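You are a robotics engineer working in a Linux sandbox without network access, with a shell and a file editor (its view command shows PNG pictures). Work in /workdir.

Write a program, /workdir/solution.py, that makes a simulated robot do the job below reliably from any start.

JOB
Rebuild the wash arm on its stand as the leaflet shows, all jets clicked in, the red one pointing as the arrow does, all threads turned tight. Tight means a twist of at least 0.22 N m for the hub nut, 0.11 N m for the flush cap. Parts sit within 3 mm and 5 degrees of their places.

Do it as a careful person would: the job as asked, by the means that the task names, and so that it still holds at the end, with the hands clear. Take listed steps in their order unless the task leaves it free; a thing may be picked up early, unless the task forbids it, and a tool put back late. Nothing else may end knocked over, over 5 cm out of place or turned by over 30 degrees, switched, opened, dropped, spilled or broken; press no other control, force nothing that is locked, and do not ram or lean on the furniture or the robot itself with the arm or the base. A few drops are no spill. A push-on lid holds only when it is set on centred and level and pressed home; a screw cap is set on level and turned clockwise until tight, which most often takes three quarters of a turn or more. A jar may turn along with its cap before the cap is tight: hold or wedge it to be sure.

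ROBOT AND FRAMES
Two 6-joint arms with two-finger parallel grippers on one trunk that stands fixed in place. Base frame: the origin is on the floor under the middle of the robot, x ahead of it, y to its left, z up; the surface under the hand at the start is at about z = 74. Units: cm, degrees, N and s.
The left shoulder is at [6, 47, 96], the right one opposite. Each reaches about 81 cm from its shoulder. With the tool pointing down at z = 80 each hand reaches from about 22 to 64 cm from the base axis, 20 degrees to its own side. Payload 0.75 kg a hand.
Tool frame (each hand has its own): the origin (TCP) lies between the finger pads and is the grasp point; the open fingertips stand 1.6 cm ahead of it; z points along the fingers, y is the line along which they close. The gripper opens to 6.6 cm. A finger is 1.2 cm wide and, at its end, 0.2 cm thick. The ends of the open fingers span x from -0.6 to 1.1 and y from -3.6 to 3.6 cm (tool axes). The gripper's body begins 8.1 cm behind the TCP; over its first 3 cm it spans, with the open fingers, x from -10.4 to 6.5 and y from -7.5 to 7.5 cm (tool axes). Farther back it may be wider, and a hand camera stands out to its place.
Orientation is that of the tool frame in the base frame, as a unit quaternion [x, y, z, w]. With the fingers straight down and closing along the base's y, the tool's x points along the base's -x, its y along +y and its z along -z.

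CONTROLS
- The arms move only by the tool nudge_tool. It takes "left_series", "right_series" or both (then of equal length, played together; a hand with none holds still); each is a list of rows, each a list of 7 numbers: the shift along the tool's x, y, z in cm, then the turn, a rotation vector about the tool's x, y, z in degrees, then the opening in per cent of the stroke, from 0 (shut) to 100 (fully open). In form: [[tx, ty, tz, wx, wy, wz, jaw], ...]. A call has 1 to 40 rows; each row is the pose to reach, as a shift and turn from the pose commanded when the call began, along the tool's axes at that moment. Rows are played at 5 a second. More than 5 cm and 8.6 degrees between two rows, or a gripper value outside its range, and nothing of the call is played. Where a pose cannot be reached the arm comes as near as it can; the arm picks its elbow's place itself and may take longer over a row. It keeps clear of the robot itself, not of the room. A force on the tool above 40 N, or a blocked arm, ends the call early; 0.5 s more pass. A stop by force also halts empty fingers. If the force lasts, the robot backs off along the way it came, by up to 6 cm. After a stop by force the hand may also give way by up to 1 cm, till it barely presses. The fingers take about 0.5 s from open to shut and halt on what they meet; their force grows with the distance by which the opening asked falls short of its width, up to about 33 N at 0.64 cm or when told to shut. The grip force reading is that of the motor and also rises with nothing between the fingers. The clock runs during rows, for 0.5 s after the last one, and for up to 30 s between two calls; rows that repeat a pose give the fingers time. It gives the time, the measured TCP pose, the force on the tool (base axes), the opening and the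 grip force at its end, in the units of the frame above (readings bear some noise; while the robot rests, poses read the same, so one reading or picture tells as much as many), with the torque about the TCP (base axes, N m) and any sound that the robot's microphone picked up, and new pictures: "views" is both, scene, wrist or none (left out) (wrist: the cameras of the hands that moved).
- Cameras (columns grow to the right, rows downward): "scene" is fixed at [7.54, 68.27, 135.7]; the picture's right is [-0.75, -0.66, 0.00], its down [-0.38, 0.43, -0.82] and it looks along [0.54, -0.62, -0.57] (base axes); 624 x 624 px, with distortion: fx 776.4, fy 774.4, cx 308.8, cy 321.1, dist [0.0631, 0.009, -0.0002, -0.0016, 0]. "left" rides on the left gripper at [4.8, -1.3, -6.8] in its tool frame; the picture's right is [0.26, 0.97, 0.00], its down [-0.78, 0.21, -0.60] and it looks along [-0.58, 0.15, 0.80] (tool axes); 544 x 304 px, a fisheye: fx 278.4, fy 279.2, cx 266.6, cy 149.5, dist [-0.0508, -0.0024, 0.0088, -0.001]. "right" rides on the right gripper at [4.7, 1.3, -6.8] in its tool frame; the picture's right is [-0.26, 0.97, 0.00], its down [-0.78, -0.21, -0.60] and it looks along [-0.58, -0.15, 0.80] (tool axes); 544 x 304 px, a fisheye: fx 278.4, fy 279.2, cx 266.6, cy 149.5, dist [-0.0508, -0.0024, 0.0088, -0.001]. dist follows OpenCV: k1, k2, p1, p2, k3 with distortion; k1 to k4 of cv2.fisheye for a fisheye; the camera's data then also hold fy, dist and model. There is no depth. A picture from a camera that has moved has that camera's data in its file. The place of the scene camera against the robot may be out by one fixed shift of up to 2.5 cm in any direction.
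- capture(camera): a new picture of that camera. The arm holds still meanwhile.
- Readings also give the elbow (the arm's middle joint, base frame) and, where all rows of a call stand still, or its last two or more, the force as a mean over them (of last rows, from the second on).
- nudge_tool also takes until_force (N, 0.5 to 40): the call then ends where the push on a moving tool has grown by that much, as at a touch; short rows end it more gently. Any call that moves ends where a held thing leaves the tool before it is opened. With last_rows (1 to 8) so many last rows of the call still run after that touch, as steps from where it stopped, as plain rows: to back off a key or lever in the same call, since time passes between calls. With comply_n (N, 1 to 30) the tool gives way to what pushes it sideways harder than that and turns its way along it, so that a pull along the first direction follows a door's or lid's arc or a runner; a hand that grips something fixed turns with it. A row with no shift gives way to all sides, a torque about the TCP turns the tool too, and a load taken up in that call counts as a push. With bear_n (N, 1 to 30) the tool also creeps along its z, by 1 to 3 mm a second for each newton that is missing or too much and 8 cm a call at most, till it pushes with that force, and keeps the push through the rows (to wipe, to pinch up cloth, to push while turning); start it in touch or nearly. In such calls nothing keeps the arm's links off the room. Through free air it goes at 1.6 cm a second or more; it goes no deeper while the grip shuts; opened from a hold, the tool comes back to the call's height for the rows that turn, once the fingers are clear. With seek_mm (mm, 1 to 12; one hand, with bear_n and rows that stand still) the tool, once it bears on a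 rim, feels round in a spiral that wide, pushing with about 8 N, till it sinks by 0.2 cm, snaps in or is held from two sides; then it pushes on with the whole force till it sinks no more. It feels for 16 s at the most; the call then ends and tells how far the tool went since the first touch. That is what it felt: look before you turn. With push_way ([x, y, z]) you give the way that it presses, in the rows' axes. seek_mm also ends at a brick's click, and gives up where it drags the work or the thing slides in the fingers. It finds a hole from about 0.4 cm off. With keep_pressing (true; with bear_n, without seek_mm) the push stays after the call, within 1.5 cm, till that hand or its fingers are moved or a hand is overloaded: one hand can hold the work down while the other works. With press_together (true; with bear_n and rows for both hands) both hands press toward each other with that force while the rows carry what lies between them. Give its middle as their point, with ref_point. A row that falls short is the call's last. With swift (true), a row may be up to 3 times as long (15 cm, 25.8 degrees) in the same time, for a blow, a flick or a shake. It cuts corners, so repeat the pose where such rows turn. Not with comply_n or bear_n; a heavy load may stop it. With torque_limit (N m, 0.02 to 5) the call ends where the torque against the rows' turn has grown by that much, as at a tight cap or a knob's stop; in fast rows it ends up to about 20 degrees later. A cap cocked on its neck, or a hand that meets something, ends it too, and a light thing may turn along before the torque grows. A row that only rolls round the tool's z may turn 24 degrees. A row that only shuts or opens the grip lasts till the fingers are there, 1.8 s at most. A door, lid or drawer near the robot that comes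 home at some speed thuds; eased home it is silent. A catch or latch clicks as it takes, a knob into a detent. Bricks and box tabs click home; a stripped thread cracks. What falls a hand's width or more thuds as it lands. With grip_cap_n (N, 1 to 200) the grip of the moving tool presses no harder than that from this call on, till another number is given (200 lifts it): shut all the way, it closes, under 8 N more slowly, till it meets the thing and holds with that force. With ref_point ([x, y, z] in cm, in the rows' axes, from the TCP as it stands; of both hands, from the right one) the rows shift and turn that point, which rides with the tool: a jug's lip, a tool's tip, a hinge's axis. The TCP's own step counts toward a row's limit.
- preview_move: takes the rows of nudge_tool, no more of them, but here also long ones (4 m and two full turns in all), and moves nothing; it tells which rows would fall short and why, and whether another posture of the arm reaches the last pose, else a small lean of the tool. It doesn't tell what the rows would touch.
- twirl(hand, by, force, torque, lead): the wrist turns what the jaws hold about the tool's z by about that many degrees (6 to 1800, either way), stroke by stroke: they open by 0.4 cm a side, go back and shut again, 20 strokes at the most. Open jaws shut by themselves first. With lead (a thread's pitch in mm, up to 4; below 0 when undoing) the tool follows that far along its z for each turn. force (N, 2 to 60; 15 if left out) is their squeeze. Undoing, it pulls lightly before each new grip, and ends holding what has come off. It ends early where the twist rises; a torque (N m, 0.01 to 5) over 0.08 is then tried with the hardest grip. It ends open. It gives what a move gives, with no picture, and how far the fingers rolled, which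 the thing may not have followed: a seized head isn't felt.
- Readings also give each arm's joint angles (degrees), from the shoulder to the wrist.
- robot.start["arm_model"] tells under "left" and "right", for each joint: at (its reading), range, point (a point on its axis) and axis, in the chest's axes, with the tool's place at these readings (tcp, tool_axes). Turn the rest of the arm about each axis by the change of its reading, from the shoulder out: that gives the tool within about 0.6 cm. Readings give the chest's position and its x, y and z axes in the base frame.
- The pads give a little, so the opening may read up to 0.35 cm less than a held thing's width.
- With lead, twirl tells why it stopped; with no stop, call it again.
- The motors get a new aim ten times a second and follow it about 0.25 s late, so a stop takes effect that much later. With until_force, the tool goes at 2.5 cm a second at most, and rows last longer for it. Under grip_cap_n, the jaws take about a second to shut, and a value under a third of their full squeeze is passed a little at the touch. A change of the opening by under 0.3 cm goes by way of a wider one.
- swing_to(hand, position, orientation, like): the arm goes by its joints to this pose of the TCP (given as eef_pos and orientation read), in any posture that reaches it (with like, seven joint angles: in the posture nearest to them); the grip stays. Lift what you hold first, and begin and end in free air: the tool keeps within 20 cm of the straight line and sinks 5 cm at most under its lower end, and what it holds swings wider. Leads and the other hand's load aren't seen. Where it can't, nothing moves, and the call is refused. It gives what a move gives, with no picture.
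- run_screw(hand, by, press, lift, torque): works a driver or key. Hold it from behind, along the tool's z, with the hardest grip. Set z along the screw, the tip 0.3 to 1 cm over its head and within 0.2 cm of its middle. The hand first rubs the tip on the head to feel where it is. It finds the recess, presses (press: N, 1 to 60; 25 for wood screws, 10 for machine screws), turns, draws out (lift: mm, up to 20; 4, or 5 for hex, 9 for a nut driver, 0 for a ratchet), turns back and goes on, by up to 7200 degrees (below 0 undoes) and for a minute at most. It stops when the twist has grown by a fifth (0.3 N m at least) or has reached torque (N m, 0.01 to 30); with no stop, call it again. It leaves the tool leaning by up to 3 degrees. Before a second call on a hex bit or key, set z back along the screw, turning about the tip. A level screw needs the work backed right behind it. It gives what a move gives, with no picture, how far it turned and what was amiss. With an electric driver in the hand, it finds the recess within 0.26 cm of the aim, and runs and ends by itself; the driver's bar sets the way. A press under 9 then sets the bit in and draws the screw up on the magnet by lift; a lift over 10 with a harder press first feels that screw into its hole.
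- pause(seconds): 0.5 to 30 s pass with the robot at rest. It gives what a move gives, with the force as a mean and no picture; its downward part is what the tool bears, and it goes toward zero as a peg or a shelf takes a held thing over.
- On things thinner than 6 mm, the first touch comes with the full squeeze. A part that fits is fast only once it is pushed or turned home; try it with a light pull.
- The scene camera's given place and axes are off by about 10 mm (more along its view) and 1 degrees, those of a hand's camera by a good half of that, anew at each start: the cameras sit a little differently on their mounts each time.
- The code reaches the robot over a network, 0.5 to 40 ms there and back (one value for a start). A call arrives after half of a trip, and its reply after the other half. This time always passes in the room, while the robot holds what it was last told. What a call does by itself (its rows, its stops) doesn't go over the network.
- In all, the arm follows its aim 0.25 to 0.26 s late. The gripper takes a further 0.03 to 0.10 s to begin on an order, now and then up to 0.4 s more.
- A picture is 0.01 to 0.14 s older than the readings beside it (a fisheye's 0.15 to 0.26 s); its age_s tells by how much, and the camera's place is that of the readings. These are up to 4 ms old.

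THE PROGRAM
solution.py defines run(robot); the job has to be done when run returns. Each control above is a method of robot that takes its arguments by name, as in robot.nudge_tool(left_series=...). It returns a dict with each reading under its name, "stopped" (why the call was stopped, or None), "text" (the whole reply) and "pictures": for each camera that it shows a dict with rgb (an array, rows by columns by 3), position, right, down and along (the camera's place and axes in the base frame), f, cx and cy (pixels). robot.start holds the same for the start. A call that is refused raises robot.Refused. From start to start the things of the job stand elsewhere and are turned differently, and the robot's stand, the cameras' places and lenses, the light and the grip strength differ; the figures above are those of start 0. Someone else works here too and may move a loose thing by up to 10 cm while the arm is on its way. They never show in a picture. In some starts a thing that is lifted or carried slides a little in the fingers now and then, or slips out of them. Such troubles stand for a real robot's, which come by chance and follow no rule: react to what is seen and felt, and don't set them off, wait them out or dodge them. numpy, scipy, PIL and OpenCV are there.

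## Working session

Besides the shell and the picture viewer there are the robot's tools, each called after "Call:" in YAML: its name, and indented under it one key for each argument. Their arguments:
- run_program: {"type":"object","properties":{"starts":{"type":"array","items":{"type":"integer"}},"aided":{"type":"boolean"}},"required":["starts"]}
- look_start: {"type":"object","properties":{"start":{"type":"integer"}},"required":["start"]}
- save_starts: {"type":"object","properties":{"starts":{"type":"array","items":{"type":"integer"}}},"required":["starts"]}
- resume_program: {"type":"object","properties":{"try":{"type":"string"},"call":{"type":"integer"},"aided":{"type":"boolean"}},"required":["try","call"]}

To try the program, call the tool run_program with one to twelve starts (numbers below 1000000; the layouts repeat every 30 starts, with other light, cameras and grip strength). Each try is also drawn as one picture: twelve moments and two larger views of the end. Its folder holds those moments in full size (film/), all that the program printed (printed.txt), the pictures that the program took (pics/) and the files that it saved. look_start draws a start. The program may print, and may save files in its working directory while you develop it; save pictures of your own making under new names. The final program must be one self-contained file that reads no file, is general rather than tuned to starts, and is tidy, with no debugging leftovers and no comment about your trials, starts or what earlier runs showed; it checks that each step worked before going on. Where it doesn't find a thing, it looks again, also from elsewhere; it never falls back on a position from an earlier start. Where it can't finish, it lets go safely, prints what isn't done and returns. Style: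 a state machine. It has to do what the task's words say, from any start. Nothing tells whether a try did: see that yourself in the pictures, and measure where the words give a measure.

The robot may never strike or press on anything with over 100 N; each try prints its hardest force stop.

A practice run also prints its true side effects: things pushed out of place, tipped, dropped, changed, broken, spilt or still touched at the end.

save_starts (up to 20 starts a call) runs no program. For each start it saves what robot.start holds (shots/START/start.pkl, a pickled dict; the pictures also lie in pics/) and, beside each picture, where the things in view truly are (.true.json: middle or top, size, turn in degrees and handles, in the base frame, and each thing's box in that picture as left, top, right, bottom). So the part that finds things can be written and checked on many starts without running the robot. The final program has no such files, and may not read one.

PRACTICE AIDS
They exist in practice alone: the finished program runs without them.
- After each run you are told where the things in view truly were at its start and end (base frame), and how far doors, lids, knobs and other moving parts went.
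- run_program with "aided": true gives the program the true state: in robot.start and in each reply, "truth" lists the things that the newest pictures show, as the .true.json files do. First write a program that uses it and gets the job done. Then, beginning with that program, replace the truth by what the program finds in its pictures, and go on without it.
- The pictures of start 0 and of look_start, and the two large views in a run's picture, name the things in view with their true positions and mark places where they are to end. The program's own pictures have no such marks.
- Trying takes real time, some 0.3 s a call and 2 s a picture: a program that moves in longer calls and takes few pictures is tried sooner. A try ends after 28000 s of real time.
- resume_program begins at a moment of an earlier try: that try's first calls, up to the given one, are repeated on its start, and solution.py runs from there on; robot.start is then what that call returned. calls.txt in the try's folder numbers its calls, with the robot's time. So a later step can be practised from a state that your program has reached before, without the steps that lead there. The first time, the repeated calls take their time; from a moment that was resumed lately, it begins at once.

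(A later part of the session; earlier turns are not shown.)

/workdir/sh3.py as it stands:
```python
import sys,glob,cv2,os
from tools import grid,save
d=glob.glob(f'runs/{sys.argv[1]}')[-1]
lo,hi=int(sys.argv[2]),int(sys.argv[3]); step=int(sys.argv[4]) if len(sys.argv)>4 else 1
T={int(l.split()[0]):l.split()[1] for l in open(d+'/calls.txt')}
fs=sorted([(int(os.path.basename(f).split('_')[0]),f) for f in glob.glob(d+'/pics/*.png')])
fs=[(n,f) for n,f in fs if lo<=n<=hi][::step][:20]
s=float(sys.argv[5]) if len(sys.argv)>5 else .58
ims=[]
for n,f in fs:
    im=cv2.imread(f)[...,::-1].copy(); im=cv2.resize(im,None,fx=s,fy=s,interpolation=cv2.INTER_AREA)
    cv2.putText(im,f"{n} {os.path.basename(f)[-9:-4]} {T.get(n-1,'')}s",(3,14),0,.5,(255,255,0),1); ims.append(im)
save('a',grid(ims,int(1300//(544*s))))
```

View /workdir/v/a.png

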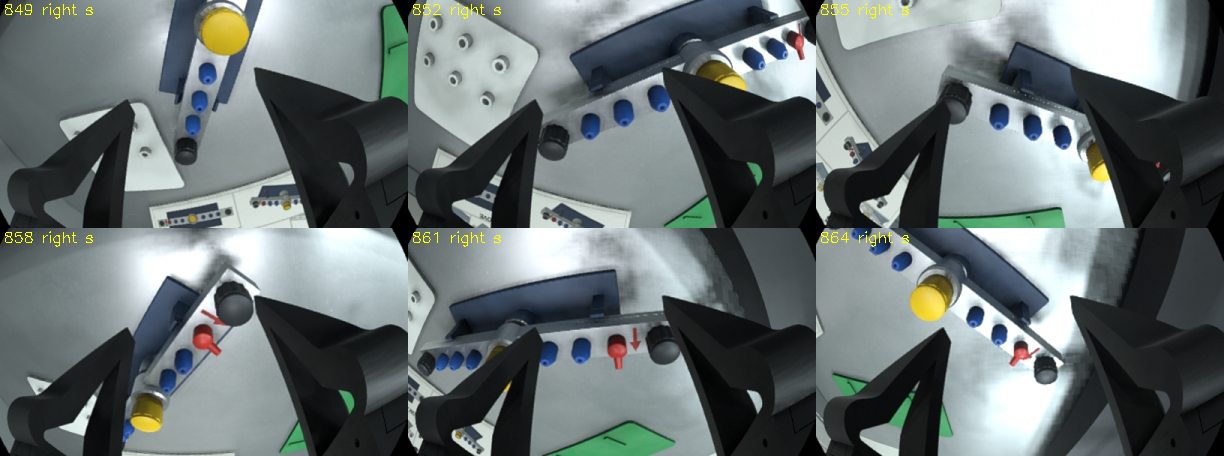

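Call:
run_program:
  starts: [279,294,271,273,276,280,281,283,288,290,293,297]

```text
start 279: the program ran to its end; ended at 1751 s after 957 calls; force stops 0; side effects: none; picture: runs/041_start279/film.png
truly, at the start (base frame, cm): service stand middle [44.1, -9.2, 78.7], turned -34.0 degrees; bearing bush middle [62.5, 21.2, 76.3], turned 111.0 degrees; wash arm middle [39.4, 28.7, 76.5], turned -45.0 degrees; thrust washer middle [68.8, 25.2, 75.2], turned 58.0 degrees; hub nut middle [56.9, 34.5, 75.0], turned -142.0 degrees; flush cap middle [35.3, -24.1, 75.1], turned 1.0 degrees; flush cap middle [50.0, -43.6, 75.9], turned -151.0 degrees; spray jet middle [50.0, -26.4, 75.4], turned 49.0 degrees; spray jet middle [52.1, -54.2, 74.8], turned -4.0 degrees; spray jet middle [62.6, -21.4, 75.4], turned -89.0 degrees; spray jet middle [39.5, -32.3, 75.4], turned 116.0 degrees; spray jet middle [44.5, -54.5, 75.4], turned 51.0 degrees; drive jet middle [68.4, -38.4, 75.4], turned 122.0 degrees; jet board middle [52.0, -41.0, 74.9], turned -90.0 degrees; arm board middle [54.8, 19.3, 74.7], turned -90.0 degrees
truly, at the end (base frame, cm): service stand middle [35.8, -0.2, 78.7], turned -33.0 degrees; bearing bush middle [35.8, -0.2, 78.9], turned 54.0 degrees; wash arm middle [35.8, -0.2, 80.0], turned -33.0 degrees; thrust washer middle [35.8, -0.1, 81.5], turned 17.0 degrees; hub nut middle [35.8, -0.2, 82.9], turned 157.0 degrees; flush cap middle [23.9, 7.7, 81.3], turned -119.0 degrees; flush cap middle [47.8, -8.1, 81.3], turned -82.0 degrees; spray jet middle [27.1, 5.6, 80.7], turned 92.0 degrees; spray jet middle [42.1, -4.3, 80.7], turned 72.0 degrees; spray jet middle [32.1, 2.3, 80.7], turned -87.0 degrees; spray jet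 middle [29.6, 3.9, 80.7], turned 178.0 degrees; spray jet middle [39.6, -2.7, 80.7], turned 139.0 degrees; drive jet middle [44.4, -6.4, 80.6], turned -34.0 degrees; jet board middle [52.0, -41.0, 74.9], turned -90.0 degrees; folded teal t-shirt middle [47.4, 77.6, 76.9], turned -89.0 degrees; folded teal t-shirt middle [49.1, 78.1, 74.9], turned -91.0 degrees
The wash arm is rebuilt.

start 294: the program ran to its end; ended at 1495 s after 819 calls; force stops 0; side effects: none; picture: runs/041_start294/film.png
truly, at the start (base frame, cm): service stand middle [50.7, -2.4, 78.7], turned -164.0 degrees; bearing bush middle [39.8, 35.1, 76.0], turned -25.0 degrees; wash arm middle [53.8, 27.3, 77.0], turned -2.0 degrees; thrust washer middle [59.8, 44.3, 74.4], turned 15.0 degrees; hub nut middle [38.9, 14.6, 75.0], turned -165.0 degrees; flush cap middle [34.1, -19.2, 75.1], turned -31.0 degrees; flush cap middle [49.3, -44.2, 75.1], turned 12.0 degrees; spray jet middle [35.5, -34.0, 75.4], turned -76.0 degrees; spray jet middle [40.8, -15.7, 75.4], turned 7.0 degrees; spray jet middle [60.4, -40.8, 75.4], turned -106.0 degrees; spray jet middle [35.8, -30.5, 75.4], turned -61.0 degrees; spray jet middle [50.4, -39.6, 76.2], turned -99.0 degrees; drive jet middle [64.3, -39.5, 75.4], turned 92.0 degrees; jet board middle [52.0, -31.0, 74.9], turned -90.0 degrees; arm board middle [57.1, 28.4, 74.7], turned -92.0 degrees
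truly, at the end (base frame, cm): service stand middle [37.8, 8.7, 78.7], turned -160.0 degrees; bearing bush middle [37.8, 8.7, 78.9], turned -8.0 degrees; wash arm middle [37.8, 8.6, 80.0], turned -160.0 degrees; thrust washer middle [37.8, 8.7, 81.5], turned -35.0 degrees; hub nut middle [37.8, 8.7, 82.9], turned 120.0 degrees; flush cap middle [51.2, 13.4, 81.3], turned -3.0 degrees; flush cap middle [24.3, 3.8, 81.3], turned -110.0 degrees; spray jet middle [42.0, 10.1, 80.7], turned -48.0 degrees; spray jet middle [47.6, 12.1, 80.7], turned 68.0 degrees; spray jet middle [30.7, 6.1, 80.7], turned -48.0 degrees; spray jet middle [44.8, 11.1, 80.7], turned -32.0 degrees; spray jet middle [33.5, 7.1, 80.7], turned -32.0 degrees; drive jet middle [27.7, 5.5, 80.6], turned -161.0 degrees; jet board middle [52.0, -31.0, 74.9], turned -90.0 degrees; arm board middle [57.1, 28.4, 74.7], turned -92.0 degrees
The wash arm is rebuilt.

start 271: the program ran to its end; ended at 1760 s after 956 calls; force stops 0; side effects: none; picture: runs/041_start271/film.png
truly, at the start (base frame, cm): service stand middle [53.3, 6.2, 78.7], turned -23.0 degrees; bearing bush middle [46.8, 41.8, 75.5], turned 23.0 degrees; wash arm middle [43.1, 23.7, 76.8], turned -171.0 degrees; thrust washer middle [58.2, 44.1, 74.4], turned -84.0 degrees; hub nut middle [71.1, 39.3, 75.5], turned -156.0 degrees; flush cap middle [40.2, -17.8, 75.1], turned 83.0 degrees; flush cap middle [54.5, -42.0, 75.3], turned -4.0 degrees; spray jet middle [60.7, -41.0, 75.1], turned 174.0 degrees; spray jet middle [44.7, -17.7, 74.8], turned 171.0 degrees; spray jet middle [54.5, -31.2, 76.2], turned 129.0 degrees; spray jet middle [35.7, -21.4, 75.4], turned 53.0 degrees; spray jet middle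 [35.1, -2.9, 75.4], turned -156.0 degrees; drive jet middle [52.1, -45.9, 75.4], turned -121.0 degrees; jet board middle [52.0, -31.0, 74.9], turned -90.0 degrees; arm board middle [57.0, 29.0, 74.7], turned -90.0 degrees
truly, at the end (base frame, cm): service stand middle [37.8, -6.7, 78.7], turned -18.0 degrees; bearing bush middle [37.8, -6.6, 78.9], turned 33.0 degrees; wash arm middle [37.8, -6.7, 80.0], turned 161.0 degrees; thrust washer middle [37.8, -6.6, 81.5], turned -148.0 degrees; hub nut middle [37.8, -6.7, 82.9], turned -72.0 degrees; flush cap middle [24.3, -2.1, 81.3], turned -155.0 degrees; spray jet middle [33.5, -5.3, 80.7], turned 112.0 degrees; spray jet middle [30.7, -4.3, 80.7], turned -23.0 degrees; spray jet middle [42.1, -8.1, 80.7], turned 159.0 degrees; spray jet middle [44.9, -9.1, 80.7], turned 45.0 degrees; drive jet middle [28.0, -2.9, 80.6], turned 162.0 degrees; jet board middle [52.0, -31.0, 74.9], turned -90.0 degrees; arm board middle [57.0, 29.0, 74.7], turned -90.0 degrees
The wash arm is rebuilt.

start 273: the program ran to its end; ended at 350 s after 209 calls; force stops 10, the hardest at 40 N; side effects: none; picture: runs/041_start273/film.png
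truly, at the start (base frame, cm): service stand middle [40.7, -5.2, 78.7], turned 119.0 degrees; bearing bush middle [45.7, 20.5, 76.0], turned -148.0 degrees; wash arm middle [66.8, 23.3, 77.0], turned -178.0 degrees; thrust washer middle [50.3, 32.1, 75.2], turned 22.0 degrees; hub nut middle [62.0, 31.8, 75.8], turned 91.0 degrees; flush cap middle [55.1, -24.8, 75.9], turned -179.0 degrees; flush cap middle [47.9, -46.7, 75.1], turned 61.0 degrees; spray jet middle [53.9, 3.2, 75.4], turned 39.0 degrees; spray jet middle [53.1, -8.4, 75.4], turned -154.0 degrees; spray jet middle [55.1, -33.0, 76.2], turned -62.0 degrees; spray jet middle [68.9, -31.0, 75.4], turned -12.0 degrees; spray jet middle [53.2, -13.6, 75.4], turned 46.0 degrees; drive jet middle [35.4, -31.9, 75.4], turned 175.0 degrees; jet board middle [52.0, -31.0, 74.9], turned -90.0 degrees; arm board middle [56.2, 30.6, 74.7], turned -89.0 degrees; wash arm leaflet middle [77.8, -6.1, 87.3], turned -96.0 degrees
truly, at the end (base frame, cm): service stand middle [34.4, -1.2, 78.7], turned 125.0 degrees; bearing bush middle [34.4, -1.2, 78.9], turned -156.0 degrees; wash arm middle [64.0, 24.3, 77.1], turned 178.0 degrees; thrust washer middle [50.2, 32.1, 75.2], turned 22.0 degrees; hub nut middle [61.9, 31.8, 75.8], turned 91.0 degrees; flush cap middle [55.1, -24.8, 75.9], turned -179.0 degrees; flush cap middle [47.9, -46.7, 75.1], turned 61.0 degrees; spray jet middle [53.9, 3.2, 75.4], turned 39.0 degrees; spray jet middle [53.1, -8.4, 75.4], turned -154.0 degrees; spray jet middle [55.1, -33.0, 76.2], turned -62.0 degrees; spray jet middle [68.9, -31.0, 75.4], turned -12.0 degrees; spray jet middle [53.2, -13.6, 75.4], turned 46.0 degrees; drive jet middle [35.4, -31.9, 75.4], turned 175.0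 degrees; arm board middle [56.1, 30.6, 74.7], turned -89.0 degrees; wash arm leaflet middle [77.8, -6.1, 87.3], turned -96.0 degrees; jet board middle [52.0, -31.0, 74.9], turned -90.0 degrees
wash arm, pick: the left arm was stopped: stopped in row 3 (left hand): the force on the tool passed its limit at 40 N (the readings are from after the stop); the commanded pose is now the measured one
wash arm, recover: the left arm was stopped: stopped in row 3 (left hand): the force on the tool passed its limit at 40 N (the readings are from after the stop); the commanded pose is now the measured one
wash arm, recover: the left arm was stopped: stopped in row 5 (left hand): the force on the tool passed its limit at 40 N (the readings are from after the stop); the commanded pose is now the measured one
wash arm, recover: the left arm was stopped: stopped in row 4 (left hand): the force on the tool passed its limit at 40 N (the readings are from after the stop); the commanded pose is now the measured one
wash arm, recover: the left arm was stopped: stopped in row 2 (left hand): the force on the tool passed its limit at 40 N (the readings are from after the stop); the commanded pose is now the measured one
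wash arm, recover: the left arm was stopped: stopped in row 3 (left hand): the force on the tool passed its limit at 40 N (the readings are from after the stop); the commanded pose is now the measured one
wash arm, recover: the left arm was stopped: stopped in row 3 (left hand): the force on the tool passed its limit at 40 N (the readings are from after the stop); the commanded pose is now the measured one
wash arm, recover: the left arm was stopped: stopped in row 3 (left hand): the force on the tool passed its limit at 40 N (the readings are from after the stop); the commanded pose is now the measured one
wash arm, recover: the left arm was stopped: stopped in row 3 (left hand): the force on the tool passed its limit at 40 N (the readings are from after the stop); the commanded pose is now the measured one
wash arm, recover: the left arm was stopped: stopped in row 2 (left hand): the force on the tool passed its limit at 40 N (the readings are from after the stop); the commanded pose is now the measured one
Not done: wash arm, thrust washer, hub nut, flush cap, flush cap, spray jet, spray jet, spray jet, spray jet, spray jet, drive jet

start 276: the program ran to its end; ended at 1752 s after 1027 calls; force stops 0; side effects: none; picture: runs/041_start276/film.png
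truly, at the start (base frame, cm): service stand middle [41.7, 1.8, 78.7], turned -68.0 degrees; bearing bush middle [59.8, 1.2, 75.5], turned 66.0 degrees; wash arm middle [57.2, 30.5, 77.1], turned 4.0 degrees; thrust washer middle [54.5, 16.4, 74.4], turned -32.0 degrees; hub nut middle [60.3, 15.2, 75.0], turned 169.0 degrees; flush cap middle [58.6, -16.9, 75.1], turned 116.0 degrees; flush cap middle [59.2, -24.6, 75.9], turned 24.0 degrees; spray jet middle [59.6, -9.6, 75.4], turned -51.0 degrees; spray jet middle [35.4, -25.0, 75.4], turned 13.0 degrees; spray jet middle [41.3, -17.8, 75.4], turned -81.0 degrees; spray jet middle [57.8, -43.2, 75.4], turned 117.0 degrees; spray jet middle [64.8, 5.3, 75.4], turned 16.0 degrees; drive jet middle [36.3, -14.9, 75.4], turned -128.0 degrees; jet board middle [52.0, -31.0, 74.9], turned -90.0 degrees; arm board middle [56.7, 33.6, 74.7], turned -92.0 degrees
truly, at the end (base frame, cm): service stand middle [35.7, 1.0, 78.7], turned -68.0 degrees; wash arm middle [35.8, 0.9, 80.0], turned -68.0 degrees; thrust washer middle [35.8, 1.0, 81.5], turned -58.0 degrees; hub nut middle [35.7, 1.0, 82.9], turned 142.0 degrees; flush cap middle [30.6, 14.2, 81.3], turned -94.0 degrees; flush cap middle [41.1, -12.3, 81.3], turned 37.0 degrees; spray jet middle [38.6, -6.0, 80.7], turned -21.0 degrees; spray jet middle [34.2, 5.1, 80.7], turned 32.0 degrees; spray jet middle [33.1, 7.9, 80.7], turned -88.0 degrees; spray jet middle [37.5, -3.2, 80.7], turned 136.0 degrees; spray jet middle [32.0, 10.7, 80.7], turned -43.0 degrees; drive jet middle [39.3, -9.0, 80.6], turned -67.0 degrees; jet board middle [52.0, -31.0, 74.9], turned -90.0 degrees; arm board middle [56.7, 33.6, 74.7], turned -92.0 degrees
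hub nut, insert: the hub nut doesn't go on
flush cap, pick: the flush cap isn't where it was
The wash arm is rebuilt.

start 280: the program ran to its end; ended at 1575 s after 956 calls; force stops 0; side effects: none; picture: runs/041_start280/film.png
truly, at the start (base frame, cm): service stand middle [39.3, -6.9, 78.7], turned 23.0 degrees; bearing bush middle [61.5, -13.2, 75.5], turned 165.0 degrees; wash arm middle [47.8, 17.2, 77.1], turned -4.0 degrees; thrust washer middle [43.6, 35.4, 74.4], turned 28.0 degrees; hub nut middle [58.0, 26.0, 75.8], turned 59.0 degrees; flush cap middle [47.7, -56.5, 75.1], turned -155.0 degrees; flush cap middle [34.7, -27.3, 75.1], turned 79.0 degrees; spray jet middle [51.5, -29.4, 75.4], turned 136.0 degrees; spray jet middle [57.8, -48.7, 76.2], turned 124.0 degrees; spray jet middle [53.8, -34.0, 76.2], turned 153.0 degrees; spray jet middle [60.4, -23.2, 75.4], turned 72.0 degrees; spray jet middle [42.5, -37.2, 76.2], turned -18.0 degrees; drive jet middle [46.5, -26.0, 75.4], turned -2.0 degrees; jet board middle [52.0, -41.0, 74.9], turned -90.0 degrees; wash arm leaflet middle [78.4, -23.1, 87.3], turned -90.0 degrees; arm board middle [57.7, 20.2, 74.7], turned -89.0 degrees
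truly, at the end (base frame, cm): service stand middle [38.2, -16.2, 78.7], turned 24.0 degrees; wash arm middle [38.3, -16.2, 80.0], turned 24.0 degrees; thrust washer middle [38.3, -16.2, 81.5], turned -99.0 degrees; hub nut middle [38.2, -16.2, 82.9], turned 58.0 degrees; flush cap middle [25.2, -22.0, 81.3], turned -126.0 degrees; flush cap middle [51.3, -10.3, 81.3], turned 78.0 degrees; spray jet middle [28.7, -20.5, 80.7], turned 124.0 degrees; spray jet middle [42.4, -14.3, 80.7], turned 166.0 degrees; spray jet middle [34.2, -18.0, 80.7], turned -177.0 degrees; spray jet middle [45.1, -13.1, 80.7], turned 88.0 degrees; spray jet middle [31.4, -19.2, 80.7], turned 13.0 degrees; drive jet middle [48.0, -12.3, 80.6], turned 23.0 degrees; jet board middle [52.0, -41.0, 74.9], turned -90.0 degrees; folded teal t-shirt middle [47.4, 77.6, 76.9], turned -89.0 degrees; folded teal t-shirt middle [49.1, 78.1, 74.9], turned -91.0 degrees; arm board middle [57.7, 20.2, 74.7], turned -89.0 degrees
thrust washer, insert: the place is out of the left arm's reach
hub nut, pick: the hub nut isn't where it was
The wash arm is rebuilt.

start 281: the program ran to its end; ended at 2134 s after 1194 calls; force stops 0; side effects: none; picture: runs/041_start281/film.png
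truly, at the start (base frame, cm): service stand middle [51.2, -11.4, 78.7], turned 179.0 degrees; bearing bush middle [66.2, 34.8, 76.3], turned -106.0 degrees; wash arm middle [40.6, 43.5, 76.3], turned 150.0 degrees; thrust washer middle [33.5, -6.4, 74.4], turned 109.0 degrees; hub nut middle [36.9, 15.7, 75.0], turned 32.0 degrees; flush cap middle [53.5, -34.3, 75.9], turned 85.0 degrees; flush cap middle [54.4, -0.6, 75.1], turned -176.0 degrees; spray jet middle [53.9, -19.0, 75.4], turned 177.0 degrees; spray jet middle [35.1, -26.8, 75.4], turned 179.0 degrees; spray jet middle [43.1, -21.5, 75.4], turned -178.0 degrees; spray jet middle [36.0, -38.9, 75.4], turned -141.0 degrees; spray jet middle [53.8, 4.8, 75.4], turned 17.0 degrees; drive jet middle [47.8, -27.6, 76.2], turned 40.0 degrees; jet board middle [53.1, -31.2, 74.9], turned -89.0 degrees
truly, at the end (base frame, cm): service stand middle [37.9, 11.6, 78.7], turned 177.0 degrees; wash arm middle [38.0, 11.5, 80.0], turned -3.0 degrees; thrust washer middle [37.9, 11.6, 81.5], turned -55.0 degrees; hub nut middle [37.9, 11.6, 82.9], turned -86.0 degrees; flush cap middle [52.3, 10.8, 81.2], turned -63.0 degrees; flush cap middle [23.7, 12.3, 81.3], turned 25.0 degrees; spray jet middle [42.5, 11.3, 80.7], turned 14.0 degrees; spray jet middle [33.5, 11.8, 80.7], turned -92.0 degrees; spray jet middle [30.5, 12.0, 80.7], turned 173.0 degrees; spray jet middle [45.5, 11.1, 80.7], turned -75.0 degrees; spray jet middle [27.5, 12.1, 80.7], turned -8.0 degrees; drive jet middle [48.4, 10.6, 80.6], turned -4.0 degrees; jet board middle [53.1, -31.2, 74.9], turned -89.0 degrees; arm board middle [55.3, 31.7, 74.7], turned -92.0 degrees
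bearing bush, pick: the bearing bush isn't where it was
thrust washer, insert: the thrust washer can't be fitted as it is held
thrust washer, insert: the thrust washer can't be fitted as it is held
drive jet, pick: the drive jet isn't where it was
The wash arm is rebuilt.

start 283: the program ran to its end; ended at 1563 s after 921 calls; force stops 0; side effects: none; picture: runs/041_start283/film.png
truly, at the start (base frame, cm): service stand middle [56.0, 5.0, 78.7], turned -57.0 degrees; bearing bush middle [39.4, 33.5, 76.1], turned -56.0 degrees; wash arm middle [71.4, 26.8, 76.8], turned 19.0 degrees; thrust washer middle [63.0, 36.6, 75.2], turned 26.0 degrees; hub nut middle [48.7, 36.7, 75.8], turned -106.0 degrees; flush cap middle [43.7, -14.8, 75.1], turned 27.0 degrees; flush cap middle [54.6, -16.0, 75.1], turned -82.0 degrees; spray jet middle [66.7, -33.2, 75.4], turned 24.0 degrees; spray jet middle [38.0, -3.6, 75.4], turned -161.0 degrees; spray jet middle [37.1, -9.2, 75.4], turned -86.0 degrees; spray jet middle [51.0, -29.2, 76.2], turned 113.0 degrees; spray jet middle [43.6, -0.3, 75.4], turned -153.0 degrees; drive jet middle [56.8, -43.5, 75.2], turned 144.0 degrees; jet board middle [52.0, -31.0, 74.9], turned -90.0 degrees; arm board middle [56.9, 29.4, 74.7], turned -88.0 degrees
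truly, at the end (base frame, cm): service stand middle [35.5, -0.5, 78.7], turned -61.0 degrees; bearing bush middle [35.6, -0.5, 78.9], turned 26.0 degrees; wash arm middle [35.6, -0.6, 80.0], turned -61.0 degrees; thrust washer middle [35.6, -0.5, 81.5], turned -31.0 degrees; hub nut middle [35.5, -0.5, 82.9], turned 91.0 degrees; flush cap middle [29.5, -22.8, 75.1], turned 48.0 degrees; flush cap middle [33.8, -30.3, 75.1], turned -117.0 degrees; spray jet middle [66.7, -33.2, 75.4], turned 24.0 degrees; spray jet middle [35.6, -16.9, 75.5], turned -45.0 degrees; spray jet middle [28.2, -13.9, 75.5], turned -32.0 degrees; spray jet middle [51.0, -29.2, 76.2], turned 113.0 degrees; spray jet middle [29.7, -6.5, 75.5], turned 48.0 degrees; drive jet middle [56.8, -43.5, 75.2], turned 144.0 degrees; jet board middle [52.0, -31.0, 74.9], turned -90.0 degrees; arm board middle [56.9, 29.4, 74.7], turned -88.0 degrees
flush cap, plan_clearing: there is no way to fit the flush cap from where it is
flush cap, plan_clearing: there is no way to fit the flush cap from where it is
flush cap, plan_clearing: there is no way to fit the flush cap from where it is
flush cap, plan_clearing: there is no way to fit the flush cap from where it is
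flush cap, plan_clearing: there is no way to fit the flush cap from where it is
flush cap, plan_clearing: there is no way to fit the flush cap from where it is
flush cap, plan_clearing: there is no way to fit the flush cap from where it is
Not done: flush cap, flush cap, spray jet, spray jet, spray jet, spray jet, spray jet, drive jet

start 288: the program ran to its end; ended at 1666 s after 926 calls; force stops 0; side effects: none; picture: runs/041_start288/film.png
truly, at the start (base frame, cm): service stand middle [43.8, -4.2, 78.7], turned -179.0 degrees; bearing bush middle [40.4, 5.7, 75.5], turned 129.0 degrees; wash arm middle [41.1, 18.0, 75.7], turned -20.0 degrees; thrust washer middle [66.4, 28.5, 75.2], turned 158.0 degrees; hub nut middle [57.3, 36.2, 75.8], turned -10.0 degrees; flush cap middle [57.8, -10.9, 75.1], turned 97.0 degrees; flush cap middle [40.2, -26.3, 75.5], turned 30.0 degrees; spray jet middle [44.2, -13.3, 75.4], turned 128.0 degrees; spray jet middle [47.2, -17.5, 75.4], turned -4.0 degrees; spray jet middle [63.0, -30.5, 75.4], turned -49.0 degrees; spray jet middle [54.2, -31.3, 76.2], turned -19.0 degrees; spray jet middle [49.7, -42.8, 75.4], turned -105.0 degrees; drive jet middle [36.0, -39.1, 75.4], turned -107.0 degrees; jet board middle [52.0, -31.0, 74.9], turned -90.0 degrees; arm board middle [55.5, 30.3, 74.7], turned -93.0 degrees; wash arm leaflet middle [76.8, -12.0, 87.3], turned -94.0 degrees
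truly, at the end (base frame, cm): service stand middle [37.8, -16.2, 78.7], turned -155.0 degrees; bearing bush middle [37.8, -16.1, 78.9], turned -51.0 degrees; wash arm middle [37.7, -16.1, 80.0], turned -155.0 degrees; thrust washer middle [37.7, -16.1, 81.5], turned 137.0 degrees; hub nut middle [37.8, -16.2, 82.9], turned -17.0 degrees; flush cap middle [24.8, -22.2, 81.2], turned -143.0 degrees; flush cap middle [50.6, -10.0, 81.3], turned -178.0 degrees; spray jet middle [44.5, -12.9, 80.7], turned 35.0 degrees; spray jet middle [47.2, -11.6, 80.7], turned 123.0 degrees; spray jet middle [30.9, -19.3, 80.7], turned -7.0 degrees; spray jet middle [33.6, -18.0, 80.7], turned 14.0 degrees; spray jet middle [41.8, -14.2, 80.7], turned -66.0 degrees; drive jet middle [28.0, -20.2, 80.6], turned -155.0 degrees; jet board middle [52.0, -31.0, 74.9], turned -90.0 degrees; arm board middle [55.5, 30.3, 74.7], turned -93.0 degrees
The wash arm is rebuilt.

start 290: the program ran to its end; ended at 1597 s after 916 calls; force stops 0; side effects: none; picture: runs/041_start290/film.png
truly, at the start (base frame, cm): service stand middle [40.1, 0.3, 78.7], turned 5.0 degrees; bearing bush middle [74.0, 35.6, 76.3], turned 178.0 degrees; wash arm middle [41.5, 38.6, 76.2], turned -126.0 degrees; thrust washer middle [57.7, 25.7, 75.2], turned -150.0 degrees; hub nut middle [74.6, 29.7, 75.8], turned 156.0 degrees; flush cap middle [31.2, -20.4, 75.1], turned -124.0 degrees; flush cap middle [37.0, -13.5, 75.1], turned -95.0 degrees; spray jet middle [65.0, -27.0, 75.4], turned 37.0 degrees; spray jet middle [47.6, -44.8, 75.4], turned 26.0 degrees; spray jet middle [53.5, -10.6, 75.4], turned -162.0 degrees; spray jet middle [61.3, -18.1, 75.4], turned 120.0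 degrees; spray jet middle [64.7, -17.4, 75.4], turned -65.0 degrees; drive jet middle [50.9, -27.7, 76.2], turned -173.0 degrees; jet board middle [52.0, -31.0, 74.9], turned -90.0 degrees; arm board middle [59.3, 29.0, 74.7], turned -91.0 degrees; wash arm leaflet middle [78.8, -7.4, 87.3], turned -94.0 degrees
truly, at the end (base frame, cm): service stand middle [38.1, 11.0, 78.7], turned 19.0 degrees; wash arm middle [38.2, 11.0, 80.0], turned -161.0 degrees; thrust washer middle [38.1, 11.0, 81.5], turned -174.0 degrees; hub nut middle [38.1, 11.0, 82.9], turned -145.0 degrees; flush cap middle [24.7, 6.4, 81.3], turned -166.0 degrees; flush cap middle [51.7, 15.6, 81.3], turned -159.0 degrees; spray jet middle [33.9, 9.5, 80.7], turned 58.0 degrees; spray jet middle [31.1, 8.6, 80.7], turned 92.0 degrees; spray jet middle [48.2, 14.4, 80.7], turned 42.0 degrees; spray jet middle [45.3, 13.4, 80.7], turned -67.0 degrees; spray jet middle [42.5, 12.4, 80.7], turned 27.0 degrees; drive jet middle [28.1, 8.0, 80.6], turned -161.0 degrees; jet board middle [52.0, -31.0, 74.9], turned -90.0 degrees; arm board middle [59.4, 29.1, 74.7], turned -91.0 degrees
The wash arm is rebuilt.

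start 293: the program ran to its end; ended at 2005 s after 1107 calls; force stops 0; side effects: none; picture: runs/041_start293/film.png
truly, at the start (base frame, cm): service stand middle [38.0, 0.4, 78.7], turned -172.0 degrees; bearing bush middle [43.4, 12.9, 75.5], turned -132.0 degrees; wash arm middle [64.5, 37.8, 76.5], turned -120.0 degrees; thrust washer middle [50.6, 28.6, 75.2], turned -137.0 degrees; hub nut middle [41.6, 35.2, 75.8], turned -164.0 degrees; flush cap middle [38.7, -44.1, 75.1], turned 1.0 degrees; flush cap middle [56.6, -14.0, 75.1], turned 106.0 degrees; spray jet middle [54.1, -46.1, 74.8], turned -135.0 degrees; spray jet middle [44.7, -18.2, 75.4], turned 163.0 degrees; spray jet middle [51.1, -45.3, 75.4], turned -140.0 degrees; spray jet middle [53.4, -18.7, 75.4], turned -9.0 degrees; spray jet middle [36.6, -13.5, 75.4], turned -54.0 degrees; drive jet middle [60.8, -34.8, 76.2], turned 24.0 degrees; jet board middle [52.0, -31.0, 74.9], turned -90.0 degrees; wash arm leaflet middle [78.6, -8.8, 87.3], turned -99.0 degrees
truly, at the end (base frame, cm): service stand middle [36.8, 8.8, 78.7], turned -166.0 degrees; wash arm middle [36.9, 8.8, 80.0], turned 14.0 degrees; thrust washer middle [36.8, 8.9, 81.5], turned -171.0 degrees; hub nut middle [36.8, 8.8, 82.9], turned -101.0 degrees; flush cap middle [50.7, 12.4, 81.3], turned -26.0 degrees; flush cap middle [23.0, 5.2, 81.3], turned 64.0 degrees; spray jet middle [44.2, 10.7, 80.7], turned 64.0 degrees; spray jet middle [29.6, 6.9, 80.7], turned -169.0 degrees; spray jet middle [41.2, 9.9, 80.7], turned -52.0 degrees; spray jet middle [32.5, 7.7, 80.7], turned 46.0 degrees; spray jet middle [26.7, 6.2, 80.7], turned -25.0 degrees; drive jet middle [47.2, 11.0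, 80.6], turned 13.0 degrees; jet board middle [52.0, -31.0, 74.9], turned -90.0 degrees; arm board middle [56.2, 29.3, 74.7], turned -90.0 degrees
flush cap, check: the stand isn't where it was
spray jet, insert: the spray jet doesn't go on
The wash arm is rebuilt.

start 297: the program ran to its end; ended at 1594 s after 897 calls; force stops 0; side effects: none; picture: runs/041_start297/film.png
truly, at the start (base frame, cm): service stand middle [38.2, -4.9, 78.7], turned 175.0 degrees; bearing bush middle [58.5, 11.4, 75.5], turned 170.0 degrees; wash arm middle [56.7, 20.5, 77.1], turned 173.0 degrees; thrust washer middle [71.7, 33.2, 75.1], turned 20.0 degrees; hub nut middle [33.7, 14.7, 75.0], turned 174.0 degrees; flush cap middle [44.1, -17.5, 75.1], turned 38.0 degrees; flush cap middle [68.2, -51.5, 75.1], turned -113.0 degrees; spray jet middle [60.2, -1.4, 75.4], turned 62.0 degrees; spray jet middle [56.9, -44.5, 76.2], turned 89.0 degrees; spray jet middle [61.0, -22.6, 75.4], turned -83.0 degrees; spray jet middle [57.8, -26.8, 76.2], turned 175.0 degrees; spray jet middle [48.9, -45.9, 75.4], turned 142.0 degrees; drive jet middle [54.7, -50.7, 75.4], turned -86.0 degrees; jet board middle [51.8, -36.0, 74.9], turned -87.0 degrees; arm board middle [57.0, 24.0, 74.7], turned -90.0 degrees
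truly, at the end (base frame, cm): service stand middle [37.8, -13.2, 78.7], turned 170.0 degrees; bearing bush middle [37.8, -13.3, 78.9], turned 171.0 degrees; wash arm middle [37.9, -13.3, 80.0], turned -10.0 degrees; thrust washer middle [37.7, -13.2, 81.5], turned -106.0 degrees; hub nut middle [37.8, -13.2, 82.9], turned 1.0 degrees; flush cap middle [23.8, -10.9, 81.3], turned -24.0 degrees; flush cap middle [52.0, -15.7, 81.2], turned -26.0 degrees; spray jet middle [45.2, -14.6, 80.7], turned 135.0 degrees; spray jet middle [30.5, -12.0, 80.7], turned 142.0 degrees; spray jet middle [42.3, -14.1, 80.7], turned -76.0 degrees; spray jet middle [33.4, -12.5, 80.7], turned -158.0 degrees; spray jet middle [27.5, -11.5, 80.7], turned -167.0 degrees; drive jet middle [48.1, -15.5, 80.6], turned -8.0 degrees; jet board middle [51.8, -36.0, 74.9], turned -87.0 degrees; arm board middle [57.0, 24.0, 74.7], turned -90.0 degrees
The wash arm is rebuilt.
```

```bash
cd /workdir; tail -48 runs/041_start273/calls.txt | tr '\n' ';'; n=$(ls runs/041_start273/pics | grep png | sort -n | tail -6 | head -1 | cut -d_ -f1); python3 sh3.py '041*273' $n 5000 1 .75; for f in $(ls runs/041_start273/pics | grep json | sort -n | tail -2); do cut -c1-200 runs/041_start273/pics/$f; echo; done
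```

```text
162 289.7 s nudge_tool;163 291.0 s nudge_tool;164 293.5 s nudge_tool;165 294.6 s pause;166 294.6 s capture;167 300.8 s nudge_tool;168 301.8 s pause;169 301.8 s capture;170 303.5 s nudge_tool;171 305.3 s nudge_tool;172 306.3 s pause;173 306.3 s capture;174 308.1 s nudge_tool;175 309.4 s nudge_tool;176 310.4 s pause;177 310.4 s capture;178 312.4 s nudge_tool;179 313.5 s nudge_tool;180 314.4 s nudge_tool;181 315.7 s nudge_tool;182 316.8 s nudge_tool;183 317.8 s nudge_tool;184 319.1 s nudge_tool;185 320.4 s nudge_tool;186 321.4 s nudge_tool;187 322.7 s nudge_tool;188 323.9 s nudge_tool;189 324.8 s nudge_tool;190 326.1 s nudge_tool;191 327.0 s nudge_tool;192 327.9 s nudge_tool;193 329.3 s nudge_tool;194 330.4 s nudge_tool;195 331.3 s nudge_tool;196 332.6 s nudge_tool;197 333.8 s nudge_tool;198 334.7 s nudge_tool;199 336.0 s nudge_tool;200 337.1 s nudge_tool;201 338.0 s nudge_tool;202 339.3 s nudge_tool;203 340.3 s nudge_tool;204 341.2 s nudge_tool;205 342.5 s nudge_tool;206 343.4 s nudge_tool;207 345.4 s nudge_tool;208 347.2 s nudge_tool;209 349.7 s nudge_tool;{"position": [59.86, 22.34, 85.05], "right": [-0.2482, 0.9649, -0.0852], "down": [0.5293, 0.2088, 0.8224], "along": [0.8113, 0.159, -0.5626], "f": 278.4, "cx": 266.6, "cy": 149.5, "fy": 279.2, "dist":

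{"position": [60.0, 22.34, 82.82], "right": [-0.2457, 0.9659, -0.0825], "down": [0.5326, 0.2056, 0.821], "along": [0.8099, 0.1577, -0.5649], "f": 278.4, "cx": 266.6, "cy": 149.5, "fy": 279.2, "dist": 
```

View /workdir/v/a.png

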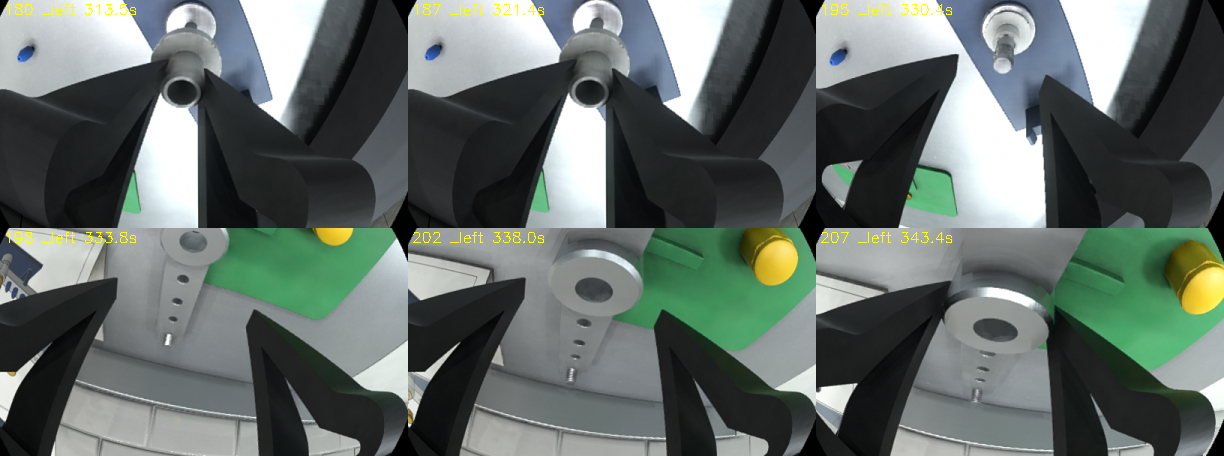

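View /workdir/runs/041_start273/film.png

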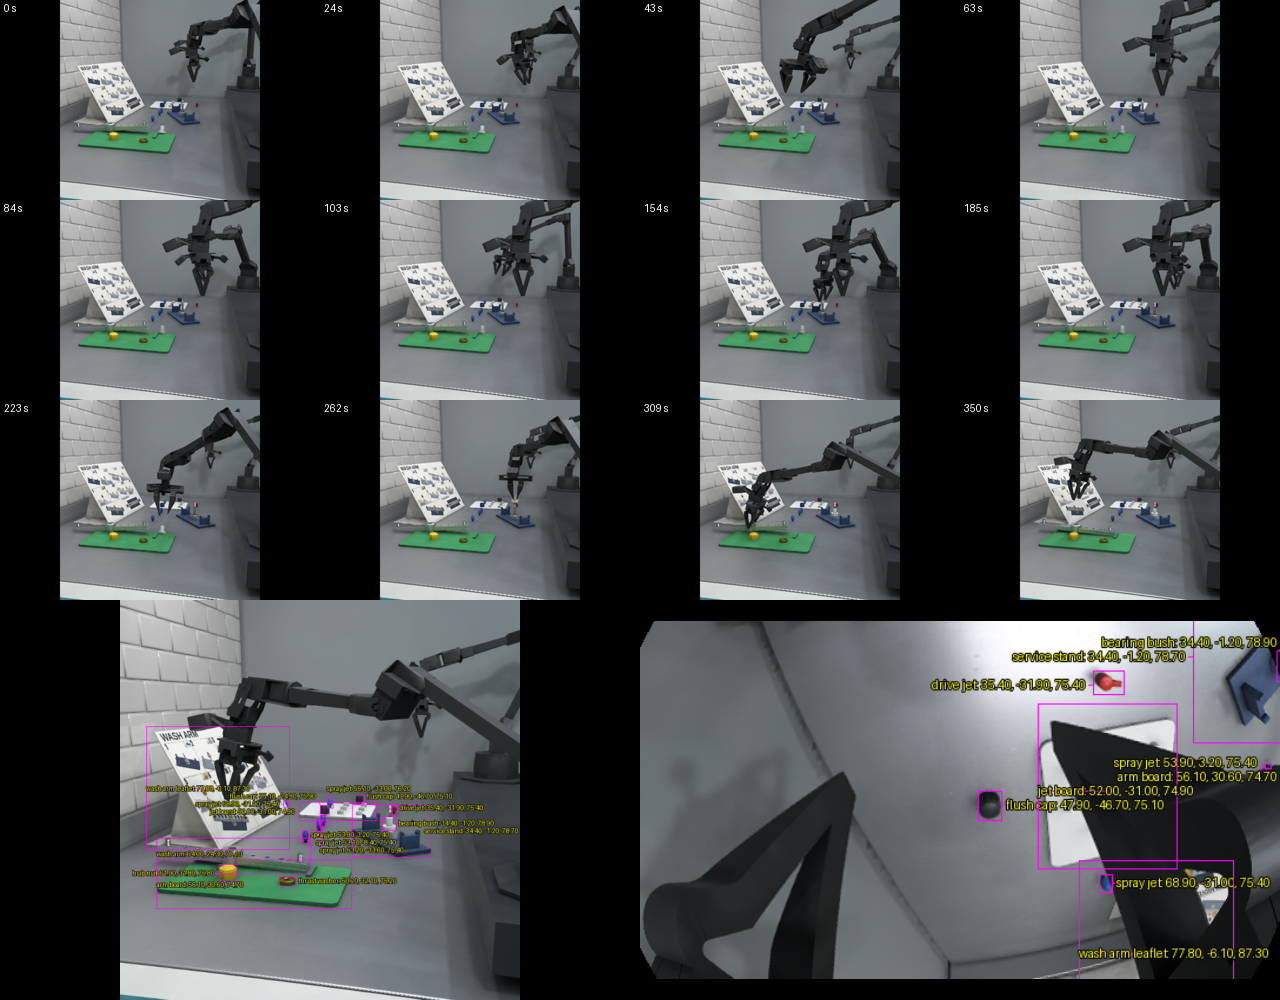

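```bash
cd /workdir && cat dev.py | cut -c1-200; ls runs/039_start213; grep -n "plan left wash arm\|plan right wash arm" runs/03[1-9]_*/out.txt | sed 's/runs.//; s/.out.txt//' | awk '{print}' | cut -c1-150 | awk -F'[][]' '{split($2,a," "); r=sqrt((a[1]-6)^2+(a[2]-47)^2); if (r>58) print int(r), $0}'
```

```text
"""dev only: logging wrapper"""
import pickle, contextlib, traceback, time, sys, numpy as np
class Logged:
    def __init__(s, robot):
        s._r=robot; s.start=robot.start; s.Refused=robot.Refused; s.log=[('start',{},robot.start)]; s.last=robot.start; s.n=0; s.now=0
    def __getattr__(s,name):
        f=getattr(s._r,name)
        def g(**k):
            r=f(**k); s.n+=1; s.log.append((name,k,r)); s.last=r if 'left_eef_pos' in r else s.last; s.now=r.get('time',s.now)
            for l in r.get('text','').splitlines():
                if l.startswith('heard'): print('    ',l)
            return r
        return g
    def dump(s): pickle.dump(s.log,open('log.pkl','wb'))
def wrapped(fn):
    def run(robot):
        R=Logged(robot); t=time.process_time()
        with open('out.txt','w',buffering=1) as f, contextlib.redirect_stdout(f):
            try: fn(R)
            except Exception: traceback.print_exc(file=f)
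            print('cpu',round(time.process_time()-t,1),'calls',R.n,'time',R.last.get('time'))
        R.dump()
    return run
calls.txt
dbg
film
film.png
log.pkl
out.txt
pics
printed.txt
snap
solution.py
68 031_start102:73:    plan left wash arm [71.62 26.2  76.36] tilt 1 lean -35 cost 28.3 open 6.0 q [-21.  63.  47.  18.  37. -32.] insert  cpu 0.2
66 031_start97:82:    plan left wash arm [61.71 11.57 76.07] tilt 2 lean 30 cost 26.8 open 6.0 q [ -27.   62.   46.  -23.   52. -128.] insert  cpu 0.5
58 035_start152:93:    plan left wash arm [57.91 19.43 76.76] tilt 2 lean 0 cost 5.7 open 6.0 q [-28.  60.  45.  -1.  73. 152.] insert  cpu 0.2
65 035_start153:70:    plan left wash arm [66.73 23.44 76.83] tilt 5 lean -25 cost 20.3 open 6.0 q [-24.  64.  40.   9.  58. -30.] insert  cpu 0.3
60 035_start154:76:    plan left wash arm [65.22 36.89 76.41] tilt 0 lean 5 cost 15.3 open 6.0 q [  -9.   62.   43.   -3.   71. -145.] insert  cpu 0.4
60 035_start154:96:    plan left wash arm [65.24 36.88 76.45] tilt 0 lean 5 cost 15.9 open 6.0 q [  -9.   62.   43.   -3.   71. -145.] insert  cpu 0.3
59 035_start155:86:    plan left wash arm [56.18 14.25 76.97] tilt 0 lean 5 cost 6.5 open 6.0 q [-34.  61.  44.   3.  71. 145.] insert  cpu 0.2
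64 035_start158:81:    plan left wash arm [59.36 10.47 76.04] tilt 2 lean -25 cost 22.7 open 6.0 q [-31.  60.  48. -13.  52.  36.] insert  cpu 0.6
68 035_start162:79:    plan left wash arm [71.54 26.21 76.34] tilt 1 lean -35 cost 31.5 open 6.0 q [-19.  61.  51.   8.  33. -14.] insert  cpu 0.3
67 035_start163:129:    plan left wash arm [71.12 27.65 76.57] tilt 4 lean -35 cost 29.8 open 6.0 q [-19.  62.  46.  13.  42. -26.] insert  cpu 0.2
66 036_start172:98:    plan left wash arm [65.26 16.52 76.89] tilt 0 lean 25 cost 18.7 open 6.0 q [-29.  62.  46.   9.  48. 160.] insert  cpu 0.2
59 036_start173:92:    plan left wash arm [64.37 37.79 76.38] tilt 1 lean 5 cost 9.4 open 6.0 q [-11.  59.  48.   4.  69. 128.] insert  cpu 0.4
59 036_start173:164:    plan left wash arm [64.39 37.84 76.34] tilt 1 lean 5 cost 10.1 open 6.0 q [-10.  60.  47.   3.  70. 128.] insert  cpu 0.4
59 036_start173:225:    plan left wash arm [64.3  37.84 76.34] tilt 1 lean 5 cost 10.6 open 6.0 q [-10.  60.  46.   4.  71. 128.] insert  cpu 0.3
59 036_start173:295:    plan left wash arm [64.36 37.75 76.35] tilt 1 lean 5 cost 11.4 open 6.0 q [-11.  61.  45.   4.  71. 129.] insert  cpu 0.3
65 038_start187:59:    plan left wash arm [61.67 11.6  76.06] tilt 2 lean 30 cost 26.6 open 6.0 q [ -27.   62.   46.  -23.   52. -128.] insert  cpu 0.7
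61 038_start187:79:    plan left wash arm [57.33 14.03 76.15] tilt 2 lean -10 cost 15.6 open 6.0 q [-31.  64.  39.  -6.  71.  48.] insert  cpu 0.7
66 038_start202:101:    plan left wash arm [65.34 16.71 76.89] tilt 0 lean 25 cost 18.6 open 6.0 q [-29.  62.  46.   9.  48. 160.] insert  cpu 0.4
58 038_start203:84:    plan left wash arm [64.23 37.77 76.38] tilt 0 lean 0 cost 13.6 open 6.0 q [-9. 64. 39. -0. 77. 90.] insert  cpu 0.5
58 039_start212:72:    plan left wash arm [57.79 19.38 76.76] tilt 1 lean 0 cost 7.0 open 6.0 q [-28.  62.  41.  -0.  75.  -8.] insert  cpu 0.4
65 039_start213:60:    plan left wash arm [66.72 23.43 76.85] tilt 5 lean -30 cost 13.9 open 6.0 q [-23.  58.  53.   8.  44. -20.] insert  cpu 0.4
60 039_start214:102:    plan left wash arm [65.24 36.91 76.42] tilt 0 lean 5 cost 15.4 open 6.0 q [  -9.   62.   44.   -3.   70. -145.] insert  cpu 0.5
59 039_start215:59:    plan left wash arm [56.16 14.29 76.98] tilt 0 lean 5 cost 6.1 open 6.0 q [-34.  60.  45.   3.  70. 145.] insert  cpu 0.5
64 039_start218:61:    plan left wash arm [59.42 10.55 76.04] tilt 2 lean -25 cost 22.5 open 6.0 q [-31.  60.  48. -13.  51.  36.] insert  cpu 0.7
67 039_start223:115:    plan left wash arm [71.09 27.65 76.56] tilt 4 lean -35 cost 29.8 open 6.0 q [-19.  62.  46.  13.  43. -26.] insert  cpu 0.3
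```

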